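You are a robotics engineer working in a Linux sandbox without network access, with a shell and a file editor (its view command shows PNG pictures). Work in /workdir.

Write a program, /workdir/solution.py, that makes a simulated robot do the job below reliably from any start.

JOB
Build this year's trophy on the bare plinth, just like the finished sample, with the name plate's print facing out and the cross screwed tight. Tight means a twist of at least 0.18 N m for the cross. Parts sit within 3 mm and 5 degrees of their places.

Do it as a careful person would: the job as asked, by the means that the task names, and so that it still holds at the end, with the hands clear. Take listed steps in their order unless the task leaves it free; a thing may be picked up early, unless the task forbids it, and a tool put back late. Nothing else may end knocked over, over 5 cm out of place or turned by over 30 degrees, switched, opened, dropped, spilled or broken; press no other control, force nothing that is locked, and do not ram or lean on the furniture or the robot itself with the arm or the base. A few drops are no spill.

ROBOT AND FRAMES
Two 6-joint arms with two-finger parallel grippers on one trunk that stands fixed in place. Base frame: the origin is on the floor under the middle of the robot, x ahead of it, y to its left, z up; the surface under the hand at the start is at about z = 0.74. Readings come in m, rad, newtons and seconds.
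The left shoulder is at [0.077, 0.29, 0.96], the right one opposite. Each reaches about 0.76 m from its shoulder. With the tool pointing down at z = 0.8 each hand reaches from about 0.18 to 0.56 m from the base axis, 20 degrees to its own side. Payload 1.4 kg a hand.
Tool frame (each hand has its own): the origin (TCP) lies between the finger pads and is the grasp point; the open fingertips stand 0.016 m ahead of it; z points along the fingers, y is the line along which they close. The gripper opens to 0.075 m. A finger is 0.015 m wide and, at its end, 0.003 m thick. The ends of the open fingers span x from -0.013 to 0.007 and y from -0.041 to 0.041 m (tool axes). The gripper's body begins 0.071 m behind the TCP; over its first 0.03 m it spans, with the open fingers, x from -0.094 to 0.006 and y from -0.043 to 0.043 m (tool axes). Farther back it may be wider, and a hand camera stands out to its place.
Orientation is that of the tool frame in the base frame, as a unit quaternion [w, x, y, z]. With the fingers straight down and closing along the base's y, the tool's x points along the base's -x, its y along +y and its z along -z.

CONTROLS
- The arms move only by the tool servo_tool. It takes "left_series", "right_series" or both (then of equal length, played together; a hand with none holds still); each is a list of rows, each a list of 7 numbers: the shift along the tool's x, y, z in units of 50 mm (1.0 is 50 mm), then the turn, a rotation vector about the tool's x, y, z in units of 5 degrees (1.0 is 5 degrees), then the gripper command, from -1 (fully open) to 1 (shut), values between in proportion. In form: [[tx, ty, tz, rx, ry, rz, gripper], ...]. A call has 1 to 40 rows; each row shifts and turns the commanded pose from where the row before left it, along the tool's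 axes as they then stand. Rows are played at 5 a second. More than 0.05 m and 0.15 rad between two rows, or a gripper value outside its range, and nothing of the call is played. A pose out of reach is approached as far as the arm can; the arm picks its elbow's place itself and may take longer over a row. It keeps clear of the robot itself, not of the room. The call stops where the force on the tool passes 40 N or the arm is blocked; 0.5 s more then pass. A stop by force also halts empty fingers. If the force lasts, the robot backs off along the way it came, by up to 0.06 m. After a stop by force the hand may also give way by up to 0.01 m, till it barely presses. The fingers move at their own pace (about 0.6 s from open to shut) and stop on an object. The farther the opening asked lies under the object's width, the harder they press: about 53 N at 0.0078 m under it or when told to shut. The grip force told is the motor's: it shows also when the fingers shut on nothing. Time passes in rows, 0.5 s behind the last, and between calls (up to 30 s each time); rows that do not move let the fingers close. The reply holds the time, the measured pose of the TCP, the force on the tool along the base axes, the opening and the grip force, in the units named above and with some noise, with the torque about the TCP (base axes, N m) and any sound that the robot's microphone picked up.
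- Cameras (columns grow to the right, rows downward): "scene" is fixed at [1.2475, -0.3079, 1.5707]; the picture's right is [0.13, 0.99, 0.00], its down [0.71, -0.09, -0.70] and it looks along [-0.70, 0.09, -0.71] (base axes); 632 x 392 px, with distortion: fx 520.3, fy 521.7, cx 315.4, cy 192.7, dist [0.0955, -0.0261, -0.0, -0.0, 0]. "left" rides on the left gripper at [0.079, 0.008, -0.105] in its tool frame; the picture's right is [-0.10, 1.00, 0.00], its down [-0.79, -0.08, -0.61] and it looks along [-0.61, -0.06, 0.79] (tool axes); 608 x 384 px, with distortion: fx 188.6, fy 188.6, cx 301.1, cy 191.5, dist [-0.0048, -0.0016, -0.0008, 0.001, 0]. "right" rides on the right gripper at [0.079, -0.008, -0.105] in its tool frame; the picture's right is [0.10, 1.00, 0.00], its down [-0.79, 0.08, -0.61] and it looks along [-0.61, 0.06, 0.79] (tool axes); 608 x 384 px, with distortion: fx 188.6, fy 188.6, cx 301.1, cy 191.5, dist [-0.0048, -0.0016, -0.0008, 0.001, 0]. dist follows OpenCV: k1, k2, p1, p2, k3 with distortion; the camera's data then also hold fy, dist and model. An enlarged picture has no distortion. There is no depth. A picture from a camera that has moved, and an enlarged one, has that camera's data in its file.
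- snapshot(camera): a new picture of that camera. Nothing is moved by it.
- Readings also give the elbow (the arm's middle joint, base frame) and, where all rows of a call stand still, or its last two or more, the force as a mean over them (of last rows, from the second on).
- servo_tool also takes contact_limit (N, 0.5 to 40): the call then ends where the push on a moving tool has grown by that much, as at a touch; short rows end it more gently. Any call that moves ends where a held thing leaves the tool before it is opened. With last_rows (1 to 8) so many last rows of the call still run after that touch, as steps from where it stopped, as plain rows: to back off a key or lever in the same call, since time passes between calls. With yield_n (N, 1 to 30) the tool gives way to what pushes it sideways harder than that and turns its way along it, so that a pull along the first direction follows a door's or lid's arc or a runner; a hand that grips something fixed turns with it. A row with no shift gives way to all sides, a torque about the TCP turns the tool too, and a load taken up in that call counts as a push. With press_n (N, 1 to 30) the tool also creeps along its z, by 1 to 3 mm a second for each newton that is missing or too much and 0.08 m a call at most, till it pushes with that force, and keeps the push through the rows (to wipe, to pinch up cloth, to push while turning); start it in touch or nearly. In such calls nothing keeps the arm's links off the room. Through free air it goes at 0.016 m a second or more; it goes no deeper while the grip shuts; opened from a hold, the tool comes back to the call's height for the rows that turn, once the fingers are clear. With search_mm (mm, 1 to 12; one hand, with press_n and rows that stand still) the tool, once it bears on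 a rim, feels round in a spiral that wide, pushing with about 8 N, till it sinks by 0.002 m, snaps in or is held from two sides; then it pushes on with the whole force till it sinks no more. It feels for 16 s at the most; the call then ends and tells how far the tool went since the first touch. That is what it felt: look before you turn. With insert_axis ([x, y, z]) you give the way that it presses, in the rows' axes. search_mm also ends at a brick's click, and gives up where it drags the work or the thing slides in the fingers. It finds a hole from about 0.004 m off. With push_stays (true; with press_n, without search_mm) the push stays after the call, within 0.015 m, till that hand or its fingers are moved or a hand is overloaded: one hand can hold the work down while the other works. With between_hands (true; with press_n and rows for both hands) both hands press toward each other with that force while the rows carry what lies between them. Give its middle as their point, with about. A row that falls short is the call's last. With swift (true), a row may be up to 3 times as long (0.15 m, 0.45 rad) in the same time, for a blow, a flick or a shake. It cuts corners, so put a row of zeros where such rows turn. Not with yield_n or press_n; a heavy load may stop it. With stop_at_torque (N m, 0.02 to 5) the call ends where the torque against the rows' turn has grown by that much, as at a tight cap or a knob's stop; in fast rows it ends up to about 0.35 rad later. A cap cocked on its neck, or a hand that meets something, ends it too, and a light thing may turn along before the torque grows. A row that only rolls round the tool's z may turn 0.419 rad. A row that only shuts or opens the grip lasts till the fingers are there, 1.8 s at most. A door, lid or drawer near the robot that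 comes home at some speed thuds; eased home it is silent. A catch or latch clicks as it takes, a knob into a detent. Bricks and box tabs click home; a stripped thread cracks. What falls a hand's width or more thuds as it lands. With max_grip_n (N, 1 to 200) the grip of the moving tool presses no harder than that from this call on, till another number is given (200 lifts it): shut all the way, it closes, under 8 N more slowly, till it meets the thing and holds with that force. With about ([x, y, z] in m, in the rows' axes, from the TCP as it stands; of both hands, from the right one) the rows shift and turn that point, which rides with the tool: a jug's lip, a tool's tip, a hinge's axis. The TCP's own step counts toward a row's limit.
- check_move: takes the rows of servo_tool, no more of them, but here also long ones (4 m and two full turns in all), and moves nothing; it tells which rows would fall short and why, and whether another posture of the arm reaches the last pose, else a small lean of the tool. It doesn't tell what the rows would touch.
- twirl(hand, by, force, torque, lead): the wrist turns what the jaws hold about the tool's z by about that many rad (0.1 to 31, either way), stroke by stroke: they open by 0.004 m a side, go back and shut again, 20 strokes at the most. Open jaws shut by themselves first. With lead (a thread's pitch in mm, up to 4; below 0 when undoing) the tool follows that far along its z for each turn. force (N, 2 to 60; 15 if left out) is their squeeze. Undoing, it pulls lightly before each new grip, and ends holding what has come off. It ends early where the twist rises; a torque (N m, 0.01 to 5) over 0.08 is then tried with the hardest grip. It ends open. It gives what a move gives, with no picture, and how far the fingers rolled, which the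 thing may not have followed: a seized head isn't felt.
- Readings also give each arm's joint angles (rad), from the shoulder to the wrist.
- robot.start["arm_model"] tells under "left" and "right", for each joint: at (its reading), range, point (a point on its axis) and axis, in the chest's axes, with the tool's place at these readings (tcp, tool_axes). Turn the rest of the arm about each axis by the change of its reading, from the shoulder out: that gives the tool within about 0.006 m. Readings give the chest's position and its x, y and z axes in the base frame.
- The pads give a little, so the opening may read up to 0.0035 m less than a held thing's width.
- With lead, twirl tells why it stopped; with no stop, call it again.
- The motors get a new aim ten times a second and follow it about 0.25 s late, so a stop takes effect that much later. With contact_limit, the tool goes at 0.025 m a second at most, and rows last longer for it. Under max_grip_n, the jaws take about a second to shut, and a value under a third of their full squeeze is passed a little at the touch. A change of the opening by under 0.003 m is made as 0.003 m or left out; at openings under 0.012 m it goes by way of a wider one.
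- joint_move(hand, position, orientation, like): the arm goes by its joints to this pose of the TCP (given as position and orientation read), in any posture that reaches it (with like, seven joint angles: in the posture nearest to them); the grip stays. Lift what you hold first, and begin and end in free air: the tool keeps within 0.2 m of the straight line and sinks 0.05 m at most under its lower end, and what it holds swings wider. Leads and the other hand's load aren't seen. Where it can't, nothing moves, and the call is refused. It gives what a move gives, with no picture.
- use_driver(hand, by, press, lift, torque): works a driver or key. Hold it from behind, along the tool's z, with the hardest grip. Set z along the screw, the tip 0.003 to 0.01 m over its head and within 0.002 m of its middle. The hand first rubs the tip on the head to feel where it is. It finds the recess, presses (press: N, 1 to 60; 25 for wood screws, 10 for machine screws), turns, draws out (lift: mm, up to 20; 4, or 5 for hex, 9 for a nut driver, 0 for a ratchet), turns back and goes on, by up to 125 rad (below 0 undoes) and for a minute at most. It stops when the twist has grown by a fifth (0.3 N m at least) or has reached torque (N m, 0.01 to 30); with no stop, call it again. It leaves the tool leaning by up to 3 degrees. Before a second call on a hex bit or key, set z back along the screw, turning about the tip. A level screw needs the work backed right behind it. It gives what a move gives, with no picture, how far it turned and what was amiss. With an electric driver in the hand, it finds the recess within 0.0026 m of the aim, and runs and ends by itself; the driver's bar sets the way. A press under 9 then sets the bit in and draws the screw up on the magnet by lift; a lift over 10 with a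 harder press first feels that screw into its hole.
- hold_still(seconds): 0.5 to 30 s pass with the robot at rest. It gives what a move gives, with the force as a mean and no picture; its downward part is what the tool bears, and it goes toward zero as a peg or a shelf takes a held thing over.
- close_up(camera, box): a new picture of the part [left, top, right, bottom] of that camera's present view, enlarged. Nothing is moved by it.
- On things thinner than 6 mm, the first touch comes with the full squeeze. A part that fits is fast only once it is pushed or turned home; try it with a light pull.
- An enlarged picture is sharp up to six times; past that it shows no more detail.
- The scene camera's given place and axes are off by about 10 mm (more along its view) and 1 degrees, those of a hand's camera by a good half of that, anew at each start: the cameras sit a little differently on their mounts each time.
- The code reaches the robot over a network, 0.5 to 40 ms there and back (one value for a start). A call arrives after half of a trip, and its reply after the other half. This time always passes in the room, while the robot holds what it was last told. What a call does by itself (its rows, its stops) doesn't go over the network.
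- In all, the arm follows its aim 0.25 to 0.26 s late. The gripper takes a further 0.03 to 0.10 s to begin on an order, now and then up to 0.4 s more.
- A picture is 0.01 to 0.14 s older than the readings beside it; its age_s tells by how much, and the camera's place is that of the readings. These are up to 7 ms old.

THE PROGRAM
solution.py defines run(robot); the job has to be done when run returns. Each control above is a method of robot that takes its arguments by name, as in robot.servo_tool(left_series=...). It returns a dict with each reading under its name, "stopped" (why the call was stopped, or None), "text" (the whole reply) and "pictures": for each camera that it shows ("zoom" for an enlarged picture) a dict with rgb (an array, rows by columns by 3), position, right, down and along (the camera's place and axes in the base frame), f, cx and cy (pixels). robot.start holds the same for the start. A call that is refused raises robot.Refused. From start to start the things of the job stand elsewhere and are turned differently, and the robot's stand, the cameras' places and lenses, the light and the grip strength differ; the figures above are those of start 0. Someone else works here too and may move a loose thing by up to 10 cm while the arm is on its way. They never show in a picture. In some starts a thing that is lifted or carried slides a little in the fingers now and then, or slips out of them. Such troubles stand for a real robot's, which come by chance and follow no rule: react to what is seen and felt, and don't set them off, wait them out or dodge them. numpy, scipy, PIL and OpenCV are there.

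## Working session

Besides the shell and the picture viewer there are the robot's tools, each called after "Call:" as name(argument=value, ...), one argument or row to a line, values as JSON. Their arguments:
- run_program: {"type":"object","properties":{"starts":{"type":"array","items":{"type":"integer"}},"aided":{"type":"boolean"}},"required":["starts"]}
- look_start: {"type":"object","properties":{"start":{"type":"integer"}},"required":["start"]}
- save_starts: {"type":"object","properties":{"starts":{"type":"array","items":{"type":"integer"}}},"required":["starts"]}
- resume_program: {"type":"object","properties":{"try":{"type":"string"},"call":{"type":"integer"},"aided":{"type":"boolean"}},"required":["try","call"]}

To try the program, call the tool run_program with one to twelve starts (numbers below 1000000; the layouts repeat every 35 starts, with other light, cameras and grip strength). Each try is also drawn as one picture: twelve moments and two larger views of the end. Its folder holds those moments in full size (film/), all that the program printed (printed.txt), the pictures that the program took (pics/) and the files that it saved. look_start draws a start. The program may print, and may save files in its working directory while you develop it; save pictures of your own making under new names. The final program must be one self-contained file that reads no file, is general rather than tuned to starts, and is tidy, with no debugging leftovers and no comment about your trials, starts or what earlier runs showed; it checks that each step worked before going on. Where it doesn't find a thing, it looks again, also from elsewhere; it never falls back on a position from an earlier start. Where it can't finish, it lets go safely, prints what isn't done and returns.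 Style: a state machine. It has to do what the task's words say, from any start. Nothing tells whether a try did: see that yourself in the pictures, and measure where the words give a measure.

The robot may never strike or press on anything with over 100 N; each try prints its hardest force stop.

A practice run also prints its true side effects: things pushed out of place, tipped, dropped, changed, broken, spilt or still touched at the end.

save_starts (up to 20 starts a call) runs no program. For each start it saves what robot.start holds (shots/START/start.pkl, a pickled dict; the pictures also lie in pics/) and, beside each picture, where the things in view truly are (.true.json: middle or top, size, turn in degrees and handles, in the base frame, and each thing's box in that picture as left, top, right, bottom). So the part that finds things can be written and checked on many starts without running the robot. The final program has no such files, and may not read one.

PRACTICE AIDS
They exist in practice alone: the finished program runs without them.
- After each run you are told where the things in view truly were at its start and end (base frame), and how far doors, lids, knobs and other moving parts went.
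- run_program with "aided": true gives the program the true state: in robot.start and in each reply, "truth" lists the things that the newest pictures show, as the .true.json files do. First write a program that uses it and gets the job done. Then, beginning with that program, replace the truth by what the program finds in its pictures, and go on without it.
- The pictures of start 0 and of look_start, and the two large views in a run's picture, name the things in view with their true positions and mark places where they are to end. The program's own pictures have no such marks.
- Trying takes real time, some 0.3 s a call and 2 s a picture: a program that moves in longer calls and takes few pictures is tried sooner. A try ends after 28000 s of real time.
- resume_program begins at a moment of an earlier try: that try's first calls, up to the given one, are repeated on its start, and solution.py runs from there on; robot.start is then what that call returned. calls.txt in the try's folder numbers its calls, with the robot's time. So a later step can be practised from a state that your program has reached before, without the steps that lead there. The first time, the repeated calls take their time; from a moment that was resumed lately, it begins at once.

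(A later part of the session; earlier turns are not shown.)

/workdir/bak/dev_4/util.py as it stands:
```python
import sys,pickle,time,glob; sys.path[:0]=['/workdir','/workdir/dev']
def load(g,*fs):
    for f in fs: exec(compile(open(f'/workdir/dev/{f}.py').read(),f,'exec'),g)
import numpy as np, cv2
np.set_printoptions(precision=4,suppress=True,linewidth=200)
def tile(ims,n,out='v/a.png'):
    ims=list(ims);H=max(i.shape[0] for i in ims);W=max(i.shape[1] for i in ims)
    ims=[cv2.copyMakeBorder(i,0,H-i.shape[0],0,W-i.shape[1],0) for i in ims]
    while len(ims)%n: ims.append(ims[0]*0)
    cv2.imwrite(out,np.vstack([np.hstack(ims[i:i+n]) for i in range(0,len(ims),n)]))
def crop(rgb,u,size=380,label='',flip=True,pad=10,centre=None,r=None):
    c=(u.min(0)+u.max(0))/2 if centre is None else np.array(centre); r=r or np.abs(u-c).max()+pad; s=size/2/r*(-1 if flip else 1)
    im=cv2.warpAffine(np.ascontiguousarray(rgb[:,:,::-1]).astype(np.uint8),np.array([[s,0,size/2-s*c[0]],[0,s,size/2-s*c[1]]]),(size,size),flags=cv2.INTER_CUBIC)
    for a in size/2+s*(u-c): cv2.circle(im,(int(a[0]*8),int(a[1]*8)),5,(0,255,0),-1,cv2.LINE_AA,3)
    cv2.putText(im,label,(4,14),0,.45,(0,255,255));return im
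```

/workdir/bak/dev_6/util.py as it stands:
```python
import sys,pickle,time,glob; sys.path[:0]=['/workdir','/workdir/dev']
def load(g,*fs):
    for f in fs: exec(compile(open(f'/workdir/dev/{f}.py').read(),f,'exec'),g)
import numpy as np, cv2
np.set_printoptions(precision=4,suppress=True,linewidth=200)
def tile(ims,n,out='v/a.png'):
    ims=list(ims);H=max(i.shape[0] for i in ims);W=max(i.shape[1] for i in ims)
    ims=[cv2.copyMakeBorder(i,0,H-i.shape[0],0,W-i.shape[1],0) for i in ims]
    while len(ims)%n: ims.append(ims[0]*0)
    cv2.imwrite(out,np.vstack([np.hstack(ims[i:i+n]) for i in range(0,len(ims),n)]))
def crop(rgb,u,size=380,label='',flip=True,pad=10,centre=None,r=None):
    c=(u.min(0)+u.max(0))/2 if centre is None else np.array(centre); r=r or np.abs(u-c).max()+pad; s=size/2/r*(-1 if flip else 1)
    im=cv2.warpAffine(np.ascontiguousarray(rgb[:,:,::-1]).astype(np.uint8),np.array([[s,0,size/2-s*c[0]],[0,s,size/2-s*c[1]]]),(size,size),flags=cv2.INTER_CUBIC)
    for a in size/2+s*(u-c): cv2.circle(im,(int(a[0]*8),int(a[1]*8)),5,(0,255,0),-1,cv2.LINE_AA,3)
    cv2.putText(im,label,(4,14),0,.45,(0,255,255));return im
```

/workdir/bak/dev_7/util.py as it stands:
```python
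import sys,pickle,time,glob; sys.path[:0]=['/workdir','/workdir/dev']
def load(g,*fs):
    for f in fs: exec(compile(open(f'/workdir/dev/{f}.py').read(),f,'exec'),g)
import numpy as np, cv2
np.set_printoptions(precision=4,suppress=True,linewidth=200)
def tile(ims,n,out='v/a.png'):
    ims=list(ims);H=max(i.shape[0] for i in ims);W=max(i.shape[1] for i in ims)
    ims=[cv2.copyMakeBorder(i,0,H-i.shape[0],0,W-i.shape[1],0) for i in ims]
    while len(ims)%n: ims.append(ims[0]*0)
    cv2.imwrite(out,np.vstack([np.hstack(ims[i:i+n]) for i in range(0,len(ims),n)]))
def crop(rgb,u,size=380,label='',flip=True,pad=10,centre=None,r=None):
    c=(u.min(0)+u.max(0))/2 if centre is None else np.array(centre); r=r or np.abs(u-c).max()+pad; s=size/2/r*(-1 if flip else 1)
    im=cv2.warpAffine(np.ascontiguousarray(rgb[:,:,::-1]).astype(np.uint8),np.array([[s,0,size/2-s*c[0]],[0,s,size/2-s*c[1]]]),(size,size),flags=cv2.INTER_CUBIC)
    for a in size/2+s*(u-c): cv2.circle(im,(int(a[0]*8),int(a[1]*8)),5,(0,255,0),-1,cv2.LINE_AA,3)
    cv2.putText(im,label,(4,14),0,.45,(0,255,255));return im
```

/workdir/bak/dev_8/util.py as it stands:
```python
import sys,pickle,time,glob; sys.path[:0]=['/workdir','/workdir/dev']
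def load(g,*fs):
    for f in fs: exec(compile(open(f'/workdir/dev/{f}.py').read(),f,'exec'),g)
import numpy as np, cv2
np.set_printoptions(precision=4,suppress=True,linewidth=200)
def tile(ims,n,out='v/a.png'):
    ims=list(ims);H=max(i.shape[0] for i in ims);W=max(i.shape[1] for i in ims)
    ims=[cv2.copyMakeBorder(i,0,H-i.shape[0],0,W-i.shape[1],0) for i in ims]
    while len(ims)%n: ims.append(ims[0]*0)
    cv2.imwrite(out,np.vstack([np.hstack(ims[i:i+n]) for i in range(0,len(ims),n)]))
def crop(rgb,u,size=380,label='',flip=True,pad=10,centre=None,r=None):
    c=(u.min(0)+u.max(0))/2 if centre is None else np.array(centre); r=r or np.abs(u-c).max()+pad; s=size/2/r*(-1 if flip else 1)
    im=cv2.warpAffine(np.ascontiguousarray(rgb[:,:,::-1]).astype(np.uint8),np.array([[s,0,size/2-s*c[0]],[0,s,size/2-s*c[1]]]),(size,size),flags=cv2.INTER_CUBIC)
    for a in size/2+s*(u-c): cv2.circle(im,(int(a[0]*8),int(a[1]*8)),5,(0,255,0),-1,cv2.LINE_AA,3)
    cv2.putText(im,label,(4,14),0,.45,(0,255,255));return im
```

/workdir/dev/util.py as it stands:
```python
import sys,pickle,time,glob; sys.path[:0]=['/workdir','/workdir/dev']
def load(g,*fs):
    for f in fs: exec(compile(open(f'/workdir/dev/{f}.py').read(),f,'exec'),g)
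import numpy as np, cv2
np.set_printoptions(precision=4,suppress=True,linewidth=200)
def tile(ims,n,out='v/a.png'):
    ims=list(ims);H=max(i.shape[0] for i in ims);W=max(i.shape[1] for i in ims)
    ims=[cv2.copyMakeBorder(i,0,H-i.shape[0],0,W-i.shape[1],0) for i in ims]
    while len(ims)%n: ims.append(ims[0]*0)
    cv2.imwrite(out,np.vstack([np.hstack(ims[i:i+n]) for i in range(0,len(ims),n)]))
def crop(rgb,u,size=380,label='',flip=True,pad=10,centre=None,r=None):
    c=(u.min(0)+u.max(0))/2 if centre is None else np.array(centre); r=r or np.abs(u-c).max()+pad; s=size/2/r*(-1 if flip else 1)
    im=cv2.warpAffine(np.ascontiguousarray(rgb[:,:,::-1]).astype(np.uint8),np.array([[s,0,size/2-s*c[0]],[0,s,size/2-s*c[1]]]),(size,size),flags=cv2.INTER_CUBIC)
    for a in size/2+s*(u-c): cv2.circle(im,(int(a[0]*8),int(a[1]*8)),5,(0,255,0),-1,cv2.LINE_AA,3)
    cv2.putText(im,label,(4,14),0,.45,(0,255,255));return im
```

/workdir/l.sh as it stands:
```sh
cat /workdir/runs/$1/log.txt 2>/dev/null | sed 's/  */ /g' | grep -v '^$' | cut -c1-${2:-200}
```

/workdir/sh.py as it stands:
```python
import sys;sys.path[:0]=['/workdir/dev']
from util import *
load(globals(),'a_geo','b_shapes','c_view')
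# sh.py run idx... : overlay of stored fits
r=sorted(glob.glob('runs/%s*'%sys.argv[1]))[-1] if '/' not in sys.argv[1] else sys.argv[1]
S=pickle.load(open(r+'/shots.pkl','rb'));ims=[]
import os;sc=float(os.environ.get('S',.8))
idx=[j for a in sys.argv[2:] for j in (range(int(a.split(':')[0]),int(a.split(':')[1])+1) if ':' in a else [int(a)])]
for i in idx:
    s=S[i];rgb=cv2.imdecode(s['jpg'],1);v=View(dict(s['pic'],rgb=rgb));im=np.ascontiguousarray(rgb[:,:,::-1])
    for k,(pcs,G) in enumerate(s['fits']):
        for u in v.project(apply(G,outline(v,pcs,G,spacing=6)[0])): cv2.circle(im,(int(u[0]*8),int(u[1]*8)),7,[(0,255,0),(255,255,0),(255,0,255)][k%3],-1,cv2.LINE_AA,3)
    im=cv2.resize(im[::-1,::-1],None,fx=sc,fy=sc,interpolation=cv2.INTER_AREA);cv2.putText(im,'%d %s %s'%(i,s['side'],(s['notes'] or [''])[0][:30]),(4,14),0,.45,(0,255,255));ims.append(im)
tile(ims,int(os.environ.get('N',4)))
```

Call:
run_program(
  starts=[108,112,117,122,263,264,266,268,269,271],
)

```text
start 108: the program ran to its end; ended at 603 s after 473 calls; force stops 0; side effects: none; picture: runs/062_start108/film.png
truly, at the start (base frame, m): round foot middle [0.679, -0.369, 0.747], turned -142.0 degrees; large ring middle [0.3, -0.337, 0.745], turned 138.0 degrees; cone middle [0.543, 0.169, 0.753], turned 39.0 degrees; medium ring middle [0.305, -0.269, 0.745], turned -83.0 degrees; stem middle [0.429, -0.418, 0.757], turned -99.0 degrees; small ring middle [0.248, -0.052, 0.745], turned -149.0 degrees; collar middle [0.546, -0.146, 0.747], turned -91.0 degrees; neck middle [0.506, -0.304, 0.747], turned 35.0 degrees; crown middle [0.332, 0.046, 0.756], turned -146.0 degrees; name plate middle [0.486, -0.44, 0.76], turned -93.0 degrees; cross middle [0.433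, -0.246, 0.748], turned -143.0 degrees; bare plinth middle [0.42, -0.11, 0.84], turned -90.0 degrees; plate holder middle [0.486, -0.44, 0.746], turned -93.0 degrees; finished trophy middle [0.668, -0.036, 0.857], turned -93.0 degrees
truly, at the end (base frame, m): round foot middle [0.679, -0.369, 0.747], turned -142.0 degrees; large ring middle [0.3, -0.337, 0.745], turned 138.0 degrees; cone middle [0.543, 0.169, 0.753], turned 39.0 degrees; medium ring middle [0.305, -0.269, 0.745], turned -83.0 degrees; stem middle [0.429, -0.418, 0.757], turned -99.0 degrees; small ring middle [0.248, -0.052, 0.745], turned -149.0 degrees; collar middle [0.546, -0.146, 0.747], turned -91.0 degrees; neck middle [0.506, -0.304, 0.747], turned 35.0 degrees; crown middle [0.332, 0.046, 0.756], turned -146.0 degrees; name plate middle [0.368, -0.109, 0.778], turned -90.0 degrees; cross middle [0.433, -0.246, 0.748], turned -143.0 degrees; bare plinth middle [0.42, -0.11, 0.84], turned -90.0 degrees; finished trophy middle [0.668, -0.036, 0.857], turned -93.0 degrees; plate holder middle [0.485, -0.44, 0.746], turned -93.0 degrees; sample sign middle [0.653, 0.18, 0.76], turned -90.0 degrees
Trouble in INSERT_PLATE: the name plate has left the hand
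Trouble in VERIFY: the name plate is not in its place
Trouble in CHOOSE: the name plate was not found
Trouble in VERIFY: the name plate is not in its place
Trouble in CHOOSE: the name plate was not found
Trouble in VERIFY: the name plate is not in its place
picks 3 calls 473 ['name plate']
real time 579

start 112: the program ran to its end; ended at 365 s after 267 calls; force stops 0; side effects: none; picture: runs/062_start112/film.png
truly, at the start (base frame, m): round foot middle [0.372, -0.013, 0.747], turned 57.0 degrees; large ring middle [0.588, 0.21, 0.745], turned -71.0 degrees; cone middle [0.522, 0.312, 0.753], turned 82.0 degrees; medium ring middle [0.498, 0.179, 0.745], turned 100.0 degrees; stem middle [0.738, -0.107, 0.757], turned 58.0 degrees; small ring middle [0.426, 0.059, 0.745], turned -7.0 degrees; collar middle [0.511, -0.164, 0.747], turned -132.0 degrees; neck middle [0.633, -0.169, 0.747], turned -3.0 degrees; crown middle [0.508, 0.4, 0.756], turned -27.0 degrees; name plate middle [0.703, -0.272, 0.76], turned -74.0 degrees; cross middle [0.408, -0.139, 0.748], turned -12.0 degrees; bare plinth middle [0.52, -0.01, 0.84], turned -90.0 degrees
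truly, at the end (base frame, m): round foot middle [0.372, -0.013, 0.747], turned 57.0 degrees; large ring middle [0.588, 0.21, 0.745], turned -71.0 degrees; cone middle [0.522, 0.312, 0.753], turned 82.0 degrees; medium ring middle [0.498, 0.179, 0.745], turned 100.0 degrees; stem middle [0.738, -0.107, 0.757], turned 58.0 degrees; small ring middle [0.426, 0.059, 0.745], turned -7.0 degrees; collar middle [0.511, -0.164, 0.747], turned -132.0 degrees; neck middle [0.633, -0.169, 0.747], turned -3.0 degrees; crown middle [0.508, 0.4, 0.756], turned -27.0 degrees; name plate middle [0.468, -0.011, 0.778], turned -90.0 degrees; cross middle [0.408, -0.139, 0.748], turned -12.0 degrees; bare plinth middle [0.52, -0.01, 0.84], turned -90.0 degrees; finished trophy middle [0.764, 0.132, 0.857], turned -69.0 degrees; plate holder middle [0.702, -0.273, 0.746], turned -75.0 degrees; sample sign middle [0.752, 0.28, 0.76], turned -90.0 degrees
Trouble in ROUTE: the name plate has left the hand
picks 3 calls 267 ['name plate']
real time 379

start 117: the program ran to its end; ended at 367 s after 265 calls; force stops 0; side effects: none; picture: runs/062_start117/film.png
truly, at the start (base frame, m): round foot middle [0.328, -0.244, 0.747], turned 104.0 degrees; large ring middle [0.431, -0.047, 0.745], turned 84.0 degrees; cone middle [0.303, 0.209, 0.753], turned -66.0 degrees; medium ring middle [0.366, -0.141, 0.745], turned -37.0 degrees; stem middle [0.56, -0.151, 0.757], turned -152.0 degrees; small ring middle [0.298, 0.135, 0.745], turned -9.0 degrees; collar middle [0.391, 0.263, 0.747], turned 57.0 degrees; neck middle [0.262, -0.153, 0.747], turned -3.0 degrees; crown middle [0.52, 0.343, 0.756], turned -102.0 degrees; name plate middle [0.434, -0.234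, 0.76], turned -80.0 degrees; cross middle [0.58, -0.065, 0.748], turned -155.0 degrees; plate holder middle [0.434, -0.234, 0.746], turned -80.0 degrees; bare plinth middle [0.47, 0.09, 0.84], turned -90.0 degrees; finished trophy middle [0.672, 0.215, 0.857], turned -66.0 degrees
truly, at the end (base frame, m): round foot middle [0.328, -0.244, 0.747], turned 104.0 degrees; large ring middle [0.431, -0.047, 0.745], turned 84.0 degrees; cone middle [0.303, 0.209, 0.753], turned -66.0 degrees; medium ring middle [0.366, -0.141, 0.745], turned -37.0 degrees; stem middle [0.56, -0.151, 0.757], turned -152.0 degrees; small ring middle [0.298, 0.135, 0.745], turned -9.0 degrees; collar middle [0.391, 0.263, 0.747], turned 57.0 degrees; neck middle [0.262, -0.153, 0.747], turned -3.0 degrees; crown middle [0.52, 0.343, 0.756], turned -102.0 degrees; name plate middle [0.418, 0.09, 0.778], turned -90.0 degrees; cross middle [0.58, -0.065, 0.748], turned -155.0 degrees; bare plinth middle [0.47, 0.09, 0.84], turned -90.0 degrees; finished trophy middle [0.672, 0.215, 0.857], turned -66.0 degrees; plate holder middle [0.435, -0.234, 0.746], turned -80.0 degrees; sample sign middle [0.703, 0.38, 0.76], turned -90.0 degrees
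Trouble in ROUTE: the name plate has left the hand
picks 4 calls 265 ['name plate']
real time 425

start 122: the program ran to its end; ended at 677 s after 527 calls; force stops 0; side effects: none; picture: runs/062_start122/film.png
truly, at the start (base frame, m): round foot middle [0.493, -0.231, 0.747], turned -114.0 degrees; large ring middle [0.347, 0.299, 0.745], turned -11.0 degrees; cone middle [0.562, 0.157, 0.753], turned 50.0 degrees; medium ring middle [0.384, -0.144, 0.745], turned -103.0 degrees; stem middle [0.212, -0.336, 0.757], turned -47.0 degrees; small ring middle [0.215, 0.004, 0.745], turned 41.0 degrees; collar middle [0.314, 0.127, 0.747], turned 117.0 degrees; neck middle [0.501, -0.002, 0.747], turned 57.0 degrees; crown middle [0.195, 0.127, 0.756], turned -143.0 degrees; name plate middle [0.35, -0.293, 0.76], turned -90.0 degrees; cross middle [0.294, -0.207, 0.748], turned -43.0 degrees; bare plinth middle [0.37, -0.01, 0.84], turned -90.0 degrees; plate holder middle [0.35, -0.293, 0.746], turned -90.0 degrees
truly, at the end (base frame, m): round foot middle [0.493, -0.231, 0.747], turned -114.0 degrees; large ring middle [0.347, 0.299, 0.745], turned -11.0 degrees; cone middle [0.562, 0.157, 0.753], turned 50.0 degrees; medium ring middle [0.384, -0.144, 0.745], turned -103.0 degrees; stem middle [0.212, -0.336, 0.757], turned -47.0 degrees; small ring middle [0.215, 0.004, 0.745], turned 41.0 degrees; collar middle [0.314, 0.127, 0.747], turned 117.0 degrees; neck middle [0.501, -0.002, 0.747], turned 57.0 degrees; crown middle [0.195, 0.127, 0.756], turned -143.0 degrees; name plate middle [0.317, -0.01, 0.778], turned -90.0 degrees; cross middle [0.294, -0.207, 0.748], turned -43.0 degrees; plate holder middle [0.352, -0.294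, 0.746], turned -90.0 degrees; bare plinth middle [0.37, -0.01, 0.84], turned -90.0 degrees; sample sign middle [0.603, 0.28, 0.76], turned -90.0 degrees
Trouble in ROUTE: the name plate has left the hand
Trouble in CHOOSE: the name plate was not found
Trouble in VERIFY: the name plate is not in its place
Trouble in VERIFY: the name plate is not in its place
Trouble in CHOOSE: the name plate was not found
Trouble in VERIFY: the name plate is not in its place
Trouble in READ_PLATE: the print of the name plate could not be read
picks 4 calls 527 []
real time 662

start 263: the program ran to its end; ended at 423 s after 297 calls; force stops 0; side effects: none; picture: runs/062_start263/film.png
truly, at the start (base frame, m): round foot middle [0.589, -0.28, 0.747], turned -117.0 degrees; large ring middle [0.395, -0.032, 0.745], turned 92.0 degrees; cone middle [0.444, 0.12, 0.753], turned 65.0 degrees; medium ring middle [0.475, -0.22, 0.745], turned -11.0 degrees; stem middle [0.684, -0.254, 0.757], turned 80.0 degrees; small ring middle [0.371, 0.027, 0.745], turned 153.0 degrees; collar middle [0.514, 0.164, 0.747], turned 65.0 degrees; neck middle [0.328, -0.026, 0.747], turned 88.0 degrees; crown middle [0.589, 0.022, 0.756], turned -54.0 degrees; name plate middle [0.544, -0.466, 0.76], turned -58.0 degrees; cross middle [0.367, -0.466, 0.748], turned -13.0 degrees; bare plinth middle [0.52, -0.11, 0.84], turned -90.0 degrees; plate holder middle [0.544, -0.466, 0.746], turned -58.0 degrees
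truly, at the end (base frame, m): round foot middle [0.589, -0.28, 0.747], turned -117.0 degrees; large ring middle [0.395, -0.032, 0.745], turned 92.0 degrees; cone middle [0.444, 0.12, 0.753], turned 65.0 degrees; medium ring middle [0.475, -0.22, 0.745], turned -11.0 degrees; stem middle [0.684, -0.254, 0.757], turned 80.0 degrees; small ring middle [0.371, 0.027, 0.745], turned 153.0 degrees; collar middle [0.514, 0.164, 0.747], turned 65.0 degrees; neck middle [0.328, -0.026, 0.747], turned 88.0 degrees; crown middle [0.589, 0.022, 0.756], turned -54.0 degrees; name plate middle [0.468, -0.11, 0.778], turned -90.0 degrees; cross middle [0.367, -0.466, 0.748], turned -13.0 degrees; bare plinth middle [0.52, -0.11, 0.84], turned -90.0 degrees; finished trophy middle [0.756, -0.044, 0.857], turned -62.0 degrees; plate holder middle [0.545, -0.467, 0.746], turned -58.0 degrees; sample sign middle [0.753, 0.18, 0.76], turned -90.0 degrees
Trouble in INSERT_PLATE: the name plate has left the hand
Trouble in VERIFY: the name plate is not in its place
picks 4 calls 297 ['name plate']
real time 455

start 264: the program ran to its end; ended at 315 s after 241 calls; force stops 0; side effects: none; picture: runs/062_start264/film.png
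truly, at the start (base frame, m): round foot middle [0.339, -0.297, 0.747], turned -175.0 degrees; large ring middle [0.302, 0.055, 0.745], turned -3.0 degrees; cone middle [0.299, 0.13, 0.753], turned -150.0 degrees; medium ring middle [0.528, 0.027, 0.745], turned -178.0 degrees; stem middle [0.539, -0.538, 0.757], turned -74.0 degrees; small ring middle [0.424, 0.09, 0.745], turned -13.0 degrees; collar middle [0.454, 0.162, 0.747], turned -129.0 degrees; neck middle [0.438, -0.382, 0.747], turned 140.0 degrees; crown middle [0.43, 0.007, 0.756], turned 161.0 degrees; name plate middle [0.532, -0.324, 0.76], turned -102.0 degrees; cross middle [0.31, -0.023, 0.748], turned -19.0 degrees; plate holder middle [0.532, -0.324, 0.746], turned -102.0 degrees
truly, at the end (base frame, m): round foot middle [0.339, -0.297, 0.747], turned -175.0 degrees; large ring middle [0.302, 0.055, 0.745], turned -3.0 degrees; cone middle [0.299, 0.13, 0.753], turned -150.0 degrees; medium ring middle [0.528, 0.027, 0.745], turned -178.0 degrees; stem middle [0.539, -0.538, 0.757], turned -74.0 degrees; small ring middle [0.424, 0.09, 0.745], turned -13.0 degrees; collar middle [0.454, 0.162, 0.747], turned -129.0 degrees; neck middle [0.438, -0.382, 0.747], turned 140.0 degrees; crown middle [0.43, 0.007, 0.756], turned 161.0 degrees; name plate middle [0.368, -0.109, 0.778], turned -90.0 degrees; cross middle [0.31, -0.023, 0.748], turned -19.0 degrees; bare plinth middle [0.42, -0.11, 0.84], turned -90.0 degrees; plate holder middle [0.532, -0.324, 0.746], turned -103.0 degrees; finished trophy middle [0.709, -0.082, 0.857], turned -109.0 degrees; sample sign middle [0.653, 0.18, 0.76], turned -90.0 degrees
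Trouble in ROUTE: the name plate has left the hand
picks 3 calls 241 ['name plate']
real time 355

start 266: the program ran to its end; ended at 473 s after 337 calls; force stops 0; side effects: none; picture: runs/062_start266/film.png
truly, at the start (base frame, m): round foot middle [0.261, -0.385, 0.747], turned 89.0 degrees; large ring middle [0.379, 0.221, 0.745], turned 139.0 degrees; cone middle [0.27, 0.294, 0.753], turned 4.0 degrees; medium ring middle [0.291, -0.04, 0.745], turned -161.0 degrees; stem middle [0.502, -0.472, 0.757], turned 117.0 degrees; small ring middle [0.341, 0.063, 0.745], turned -60.0 degrees; collar middle [0.511, 0.003, 0.747], turned -28.0 degrees; neck middle [0.4, 0.074, 0.747], turned 148.0 degrees; crown middle [0.577, -0.11, 0.756], turned -14.0 degrees; name plate middle [0.619, -0.423, 0.76], turned -67.0 degrees; cross middle [0.375, -0.266, 0.748], turned -31.0 degrees; bare plinth middle [0.42, -0.11, 0.84], turned -90.0 degrees
truly, at the end (base frame, m): round foot middle [0.261, -0.385, 0.747], turned 89.0 degrees; large ring middle [0.379, 0.221, 0.745], turned 139.0 degrees; cone middle [0.27, 0.294, 0.753], turned 4.0 degrees; medium ring middle [0.291, -0.04, 0.745], turned -161.0 degrees; stem middle [0.502, -0.472, 0.757], turned 117.0 degrees; small ring middle [0.341, 0.063, 0.745], turned -60.0 degrees; collar middle [0.511, 0.003, 0.747], turned -28.0 degrees; neck middle [0.4, 0.074, 0.747], turned 148.0 degrees; crown middle [0.577, -0.11, 0.756], turned -14.0 degrees; name plate middle [0.368, -0.111, 0.778], turned -90.0 degrees; cross middle [0.375, -0.266, 0.748], turned -31.0 degrees; bare plinth middle [0.42, -0.11, 0.84], turned -90.0 degrees; finished trophy middle [0.719, -0.081, 0.857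], turned -89.0 degrees; plate holder middle [0.618, -0.423, 0.746], turned -67.0 degrees; sample sign middle [0.653, 0.18, 0.76], turned -90.0 degrees
Trouble in ROUTE: the name plate has left the hand
Trouble in PICK: the fingers did not close on the name plate
Trouble in READ_PLATE: the print of the name plate could not be read
picks 5 calls 337 ['name plate']
real time 508

start 268: the program ran to its end; ended at 453 s after 318 calls; force stops 0; side effects: none; picture: runs/062_start268/film.png
truly, at the start (base frame, m): round foot middle [0.428, -0.47, 0.747], turned 25.0 degrees; large ring middle [0.475, 0.165, 0.745], turned 170.0 degrees; cone middle [0.339, 0.054, 0.753], turned -127.0 degrees; medium ring middle [0.325, -0.056, 0.745], turned -69.0 degrees; stem middle [0.287, -0.127, 0.757], turned 42.0 degrees; small ring middle [0.419, 0.161, 0.745], turned -85.0 degrees; collar middle [0.609, 0.036, 0.747], turned 166.0 degrees; neck middle [0.397, -0.202, 0.747], turned -146.0 degrees; crown middle [0.536, 0.268, 0.756], turned -76.0 degrees; name plate middle [0.537, -0.252, 0.76], turned -88.0 degrees; cross middle [0.503, 0.092, 0.748], turned 78.0 degrees; bare plinth middle [0.47, -0.06, 0.84], turned -90.0 degrees; plate holder middle [0.537, -0.252, 0.746], turned -88.0 degrees
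truly, at the end (base frame, m): round foot middle [0.428, -0.47, 0.747], turned 25.0 degrees; large ring middle [0.475, 0.165, 0.745], turned 170.0 degrees; cone middle [0.339, 0.054, 0.753], turned -127.0 degrees; medium ring middle [0.325, -0.056, 0.745], turned -69.0 degrees; stem middle [0.287, -0.127, 0.757], turned 42.0 degrees; small ring middle [0.419, 0.161, 0.745], turned -85.0 degrees; collar middle [0.609, 0.036, 0.747], turned 166.0 degrees; neck middle [0.397, -0.202, 0.747], turned -146.0 degrees; crown middle [0.536, 0.268, 0.756], turned -76.0 degrees; name plate middle [0.418, -0.06, 0.778], turned -90.0 degrees; cross middle [0.503, 0.092, 0.748], turned 78.0 degrees; bare plinth middle [0.47, -0.06, 0.84], turned -90.0 degrees; plate holder middle [0.537, -0.253, 0.746], turned -88.0 degrees; finished trophy middle [0.769, -0.005, 0.857], turned -90.0 degrees; sample sign middle [0.703, 0.23, 0.76], turned -90.0 degrees
Trouble in INSERT_PLATE: the name plate has left the hand
Trouble in VERIFY: the name plate is not in its place
Trouble in READ_PLATE: the print of the name plate could not be read
picks 4 calls 318 ['name plate']
real time 461

start 269: the program ran to its end; ended at 263 s after 206 calls; force stops 0; side effects: none; picture: runs/062_start269/film.png
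truly, at the start (base frame, m): round foot middle [0.41, -0.278, 0.747], turned -130.0 degrees; large ring middle [0.409, 0.212, 0.745], turned -133.0 degrees; cone middle [0.563, 0.218, 0.753], turned 2.0 degrees; medium ring middle [0.615, -0.255, 0.745], turned -58.0 degrees; stem middle [0.476, -0.155, 0.757], turned -172.0 degrees; small ring middle [0.3, 0.298, 0.745], turned 110.0 degrees; collar middle [0.338, 0.136, 0.747], turned -11.0 degrees; neck middle [0.545, -0.051, 0.747], turned 26.0 degrees; crown middle [0.574, 0.025, 0.756], turned -22.0 degrees; name plate middle [0.519, -0.298, 0.76], turned -70.0 degrees; cross middle [0.477, 0.121, 0.748], turned 41.0 degrees; bare plinth middle [0.42, -0.01, 0.84], turned -90.0 degrees; plate holder middle [0.519, -0.298, 0.746], turned -70.0 degrees; sample sign middle [0.653, 0.28, 0.76], turned -90.0 degrees
truly, at the end (base frame, m): round foot middle [0.41, -0.278, 0.747], turned -130.0 degrees; large ring middle [0.409, 0.212, 0.745], turned -133.0 degrees; cone middle [0.563, 0.218, 0.753], turned 2.0 degrees; medium ring middle [0.615, -0.255, 0.745], turned -58.0 degrees; stem middle [0.476, -0.155, 0.757], turned -172.0 degrees; small ring middle [0.3, 0.298, 0.745], turned 110.0 degrees; collar middle [0.338, 0.136, 0.747], turned -11.0 degrees; neck middle [0.545, -0.051, 0.747], turned 26.0 degrees; crown middle [0.574, 0.025, 0.756], turned -22.0 degrees; name plate middle [0.368, -0.01, 0.778], turned -90.0 degrees; cross middle [0.477, 0.121, 0.748], turned 41.0 degrees; bare plinth middle [0.42, -0.01, 0.84], turned -90.0 degrees; plate holder middle [0.519, -0.299, 0.746], turned -70.0 degrees
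Trouble in INSERT_PLATE: the name plate has left the hand
Trouble in VERIFY: the name plate is not in its place
picks 2 calls 206 ['name plate']
real time 280

start 271: the program ran to its end; ended at 325 s after 244 calls; force stops 0; side effects: none; picture: runs/062_start271/film.png
truly, at the start (base frame, m): round foot middle [0.369, -0.356, 0.747], turned 27.0 degrees; large ring middle [0.286, -0.17, 0.745], turned 47.0 degrees; cone middle [0.274, 0.072, 0.753], turned 122.0 degrees; medium ring middle [0.59, -0.184, 0.745], turned 166.0 degrees; stem middle [0.258, -0.3, 0.757], turned -38.0 degrees; small ring middle [0.421, 0.145, 0.745], turned -77.0 degrees; collar middle [0.29, -0.069, 0.747], turned -17.0 degrees; neck middle [0.327, -0.289, 0.747], turned -9.0 degrees; crown middle [0.394, 0.087, 0.756], turned -131.0 degrees; name plate middle [0.528, -0.39, 0.76], turned -109.0 degrees; cross middle [0.43, 0.015, 0.748], turned -39.0 degrees; bare plinth middle [0.42, -0.11, 0.84], turned -90.0 degrees; plate holder middle [0.528, -0.39, 0.746], turned -109.0 degrees
truly, at the end (base frame, m): round foot middle [0.369, -0.356, 0.747], turned 27.0 degrees; large ring middle [0.286, -0.17, 0.745], turned 47.0 degrees; cone middle [0.274, 0.072, 0.753], turned 122.0 degrees; medium ring middle [0.59, -0.184, 0.745], turned 166.0 degrees; stem middle [0.258, -0.3, 0.757], turned -38.0 degrees; small ring middle [0.421, 0.145, 0.745], turned -77.0 degrees; collar middle [0.29, -0.069, 0.747], turned -17.0 degrees; neck middle [0.327, -0.289, 0.747], turned -9.0 degrees; crown middle [0.394, 0.087, 0.756], turned -131.0 degrees; name plate middle [0.368, -0.111, 0.778], turned -90.0 degrees; cross middle [0.43, 0.015, 0.748], turned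 -39.0 degrees; bare plinth middle [0.42, -0.11, 0.84], turned -90.0 degrees; finished trophy middle [0.701, 0.011, 0.857], turned -106.0 degrees; plate holder middle [0.528, -0.39, 0.746], turned -109.0 degrees; sample sign middle [0.653, 0.18, 0.76], turned -90.0 degrees
Trouble in ROUTE: the name plate has left the hand
picks 3 calls 244 ['name plate']
real time 337
```

```bash
cd /workdir && sh l.sh 062_start122 140 | awk '/TROUBLE/{n++} n>0{print}' | grep -E "==|pick |relay|TROUBLE|fallen|sweep|watch|in place| so |truth|gone|measure|print" | grep -v RECOVER | head -120
```

```text
122[44] TROUBLE the name plate has left the hand
 truth []
130[44] == CHOOSE name plate
138[46] fallen name plate 1.93 [1.93, 1.93, 1.76, 1.88, 1.93, 1.61, 1.26, 1.69, 1.93, 1.76, 1.23, 1.51] [ 0.32 -0.29 0.74] [-1. -0.01 0.08]
138[46] == READ_PLATE name plate
143[47] measure name plate 1.00 1.00 [ 3.1 1.3 0.6 12.7 -3.6 15.4]
143[47] print 1787.26 -1.00 0.00 0.00 1.0
143[47] == PICK name plate
143[47] pick name plate right 6.00 0.96 45.00 0.07 up [ 1. -0. 0.] at [ 0.32 -0.29 0.74] pad [ 3.85 -0. 24. ]
148[49] measure name plate 1.00 1.00 [ 2.4 0.4 -0.3 4.8 61.9 -1.5]
148[49] print 2493.95 1.00 0.00 0.00 1.0
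151[50] measure name plate 0.92 0.99 [-0.8 0.1 -0.4 4.2 56.9 -4.5]
151[50] print 3024.94 1.00 0.00 0.00 1.0
158[50] == ROUTE name plate
159[51] measure name plate 0.96 0.99 [-0. -0.1 1. -4.3 -4.6 -1.2]
159[51] print 4333.56 1.00 0.00 0.00 1.0
159[51] == SET_DOWN name plate
159[51] relay [ 0.44 -0.45 0.74] 5.67 -20.05
162[52] measure name plate 1.00 0.98 [-0.3 0. -0.3 1. -4.2 0.3]
162[52] print 4322.46 1.00 0.00 0.00 1.0
 truth []
172[54] fallen name plate 1.92 [1.92, 1.92, 1.92, 1.92, 1.6, 1.92, 1.92, 1.27, 1.61, 1.18, 1.61] [ 0.4 -0.43 0.74] [-1. -0. -0.06]
172[54] == CHOOSE name plate
172[54] == READ_PLATE name plate
177[55] measure name plate 0.99 0.98 [ 0.4 0.2 0. -5.5 34.8 21.9]
177[55] print 2198.59 -1.00 0.00 0.00 1.0
177[55] == PICK name plate
177[55] pick name plate right 51.00 -19.80 21.68 0.07 up [1. 0. 0.] at [ 0.43 -0.44 0.74] pad [ 4.92 0. 24. ]
182[57] measure name plate 1.00 0.89 [ 3.8 -0. -1. -5.7 -4.9 0.8]
182[57] print 1053.68 1.00 0.00 0.00 1.0
185[58] measure name plate 0.92 0.28 [ 0.3 -0.4 -0.3 -1.4 -9.4 0.3]
185[58] print 702.87 1.00 0.00 0.00 0.9711217
198[58] == ROUTE name plate
199[59] measure name plate 0.99 0.42 [-0.1 0. -0.1 -2.1 -7.2 2.5]
199[59] print 848.60 1.00 0.00 0.00 0.7158033
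199[59] == SET_DOWN name plate
199[59] relay [ 0.46 -0.32 0.74] -39.81 -79.90
202[60] measure name plate 1.00 0.39 [-0.1 0.1 -0.2 3.4 -0.5 -0.3]
202[60] print 852.94 1.00 0.00 0.00 0.86745286
 truth []
216[66] == CHOOSE name plate
293[99] fallen name plate 1.28 [1.25, 1.22, 1.12, 1.19, 1.19, 1.28, 1.18] [ 0.72 -0.49 0.78] [-0.01 1. -0.08]
294[100] fallen name plate 1.27 [1.27, 1.27, 1.18, 1.18, 1.18, 1.19] [ 0.75 -0.51 0.77] [-0.01 1. 0.07]
300[104] fallen name plate 1.26 [1.25, 1.14, 1.14, 1.26, 1.2, 1.12, 1.12, 1.15, 1.26] [ 0.75 -0.5 0.75] [-0.11 0.27 0.96]
302[106] TROUBLE the name plate was not found
 truth []
309[106] == VERIFY name plate
311[106] watch 374 False 1.56 [ 0.14 0.06 -0.06] 113.15
315[108] measure name plate 0.08 0.26 [ 0.1 -0. 0.1 0.7 0.1 -0.2]
317[108] watch 386 True 1.39 [ 0.16 -0.05 -0.09] 67.32
321[110] measure name plate 0.05 0.25 [ -0.3 4.5 4.6 111.8 -0.5 -0.3]
321[110] TROUBLE the name plate is not in its place
 truth []
328[110] == CHOOSE name plate
341[115] fallen name plate 1.75 [1.63, 1.75, 1.75, 1.7, 1.34, 1.35, 1.43, 1.71, 1.45, 1.75, 1.01, 0.65] [ 0.46 -0.32 0.74] [0. 0.06 1. ]
341[115] == READ_PLATE name plate
346[116] measure name plate 0.99 0.72 [ -4.9 1.2 -1.3 -11.2 64.3 47.6]
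346[116] print 2374.06 1.00 0.31 0.00 0.8899549
346[116] == PICK name plate
346[116] pick name plate right 18.00 11.59 2.68 0.02 up [0. 0. 1.] at [ 0.46 -0.32 0.74] pad [ 0. 0. 24.41]
351[118] measure name plate 0.62 0.51 [ -2.3 2.7 -6.8 -0.9 -1. -22.6]
351[118] print 75.15 1.00 0.01 0.00 0.24021663
354[119] measure name plate 0.77 0.64 [ 0.4 1.3 -0. -0.3 7.9 3.5]
354[119] print 37.95 1.00 0.01 0.00 0.9483596
359[119] == ROUTE name plate
360[120] measure name plate 1.00 0.69 [-0.1 0.3 1.4 -0.4 -1. -0.7]
360[120] print 101.82 1.00 0.00 0.00 0.17181982
360[120] == INSERT_PLATE name plate
360[120] watch 240 True 3.69 [ 0.29 -0.15 -0.15] 90.24
366[122] measure name plate 1.00 0.51 [ 0.1 -0.6 1.1 4.5 -0.9 0.5]
366[122] print 99.11 1.00 0.00 0.00 0.022110237
368[124] measure name plate 0.97 0.97 [ 2.6 -5.3 2.4 5.7 17.1 10.2]
368[124] print 1704.29 -1.00 0.30 0.00 0.881939
368[124] watched [-0.59 0.4 0.7 ] [-0.3 -3.3 5.5 5.7 17.1 10.2]
368[124] so [ 0.5 -0.3 46.7 20.3 0.3 5.3]
372[126] measure name plate 0.97 0.96 [ 2.1 -1.6 -3. 2.2 13.2 11.6]
372[126] print 1507.70 -1.00 0.26 0.00 0.87499857
372[126] watched [-0.56 0.36 0.74] [-0.2 -0.1 -0.1 2.2 13.2 11.6]
372[126] so [ 2.4 1.3 11. 0.9 -3.6 -4.5]
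387[131] measure name plate 0.92 0.86 [-0.9 1.6 -2.8 -7.7 -0.1 2.4]
387[131] print 1442.13 -1.00 0.16 0.00 0.9522646
387[131] watched [-0.56 0.36 0.75] [ 0. 1.1 -3.9 -7.7 -0.1 2.4]
387[131] so [ -0.4 1. -6.5 -20.3 15.9 2.3]
391[133] measure name plate 0.98 0.92 [ -0.1 1.2 -0.4 -11.8 -5.8 1.6]
391[133] print 1404.21 -1.00 0.26 0.00 0.9061178
391[133] watched [-0.55 0.35 0.76] [ 0.1 1.1 -0.6 -11.8 -5.8 1.6]
391[133] so [ 0.3 1. -9.3 -18.3 5.6 -5.1]
 truth []
395[133] == VERIFY name plate
398[134] watch 148 False 2.36 [ 0.23 0.11 -0.1 ] 113.15
402[136] measure name plate 0.20 0.74 [ 0.8 1.7 1.2 -35.7 -3.5 -0.2]
404[136] watch 367 True 1.55 [ 0.2 -0.06 -0.1 ] 67.32
408[138] measure name plate 0.53 0.83 [-1.9 -0.7 -2.1 -0.8 -5. 1. ]
408[138] TROUBLE the name plate is not in its place
 truth []
415[138] == CHOOSE name plate
432[143] fallen name plate 1.28 [1.28, 1.21] [0.33 0.02 0.74] [-0.43 -0.01 0.9 ]
453[152] fallen name plate 1.25 [1.25] [ 0.33 -0.04 0.74] [-0.37 -0.09 0.92]
484[165] fallen name plate 1.17 [1.17, 1.17, 1.1, 1.13, 1.13, 1.11] [ 0.75 -0.5 0.77] [0.04 1. 0.06]
490[169] fallen name plate 1.15 [1.12, 1.11, 1.15, 1.12, 1.12, 1.06] [ 0.75 -0.51 0.75] [-0.05 0.18 0.98]
495[172] fallen name plate 1.44 [1.44, 1.07, 1.12, 1.1, 1.43] [0.34 0.01 0.74] [-0.41 -0.07 0.91]
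495[172] TROUBLE the name plate was not found
 truth []
502[172] == VERIFY name plate
504[174] measure name plate 0.92 0.88 [-1.8 -0.2 -1.7 -2.4 -5.4 -2.7]
504[174] print 1022.68 -1.00 0.26 0.01 0.4236771
504[174] in place name plate [ 0.1 1.7 -5.1 -2.4 -5.4 -2.7]
506[174] watch 214 True 1.72 [ 0.24 0.12 -0.11] 113.15
510[176] measure name plate 0.93 0.87 [-2.1 -0.3 -1.1 -0.7 -5.4 -0.6]
510[176] print 1208.45 -1.00 0.27 0.00 0.3857739
510[176] in place name plate [ 0.1 1.2 -4.6 -0.7 -5.4 -0.6]
512[176] watch 388 True 1.49 [ 0.14 -0.08 -0.09] 67.32
516[178] measure name plate 0.91 0.87 [ -1.4 -0.6 -0.4 -1.5 -34.6 -2.1]
516[178] print 617.18 -1.00 0.19 0.00 1.0
516[178] in place name plate [ 0.6 -2.8 -7.2 -1.5 -34.6 -2.1]
516[178] TROUBLE the name plate is not in its place
 truth []
523[178] == CHOOSE name plate
523[178] == READ_PLATE name plate
527[178] TROUBLE the print of the name plate could not be read
```

```bash
cd /workdir && S=.8 N=3 python3 sh.py runs/062_start122 133 136 138 174 176 178
```

```text
(no output)
```

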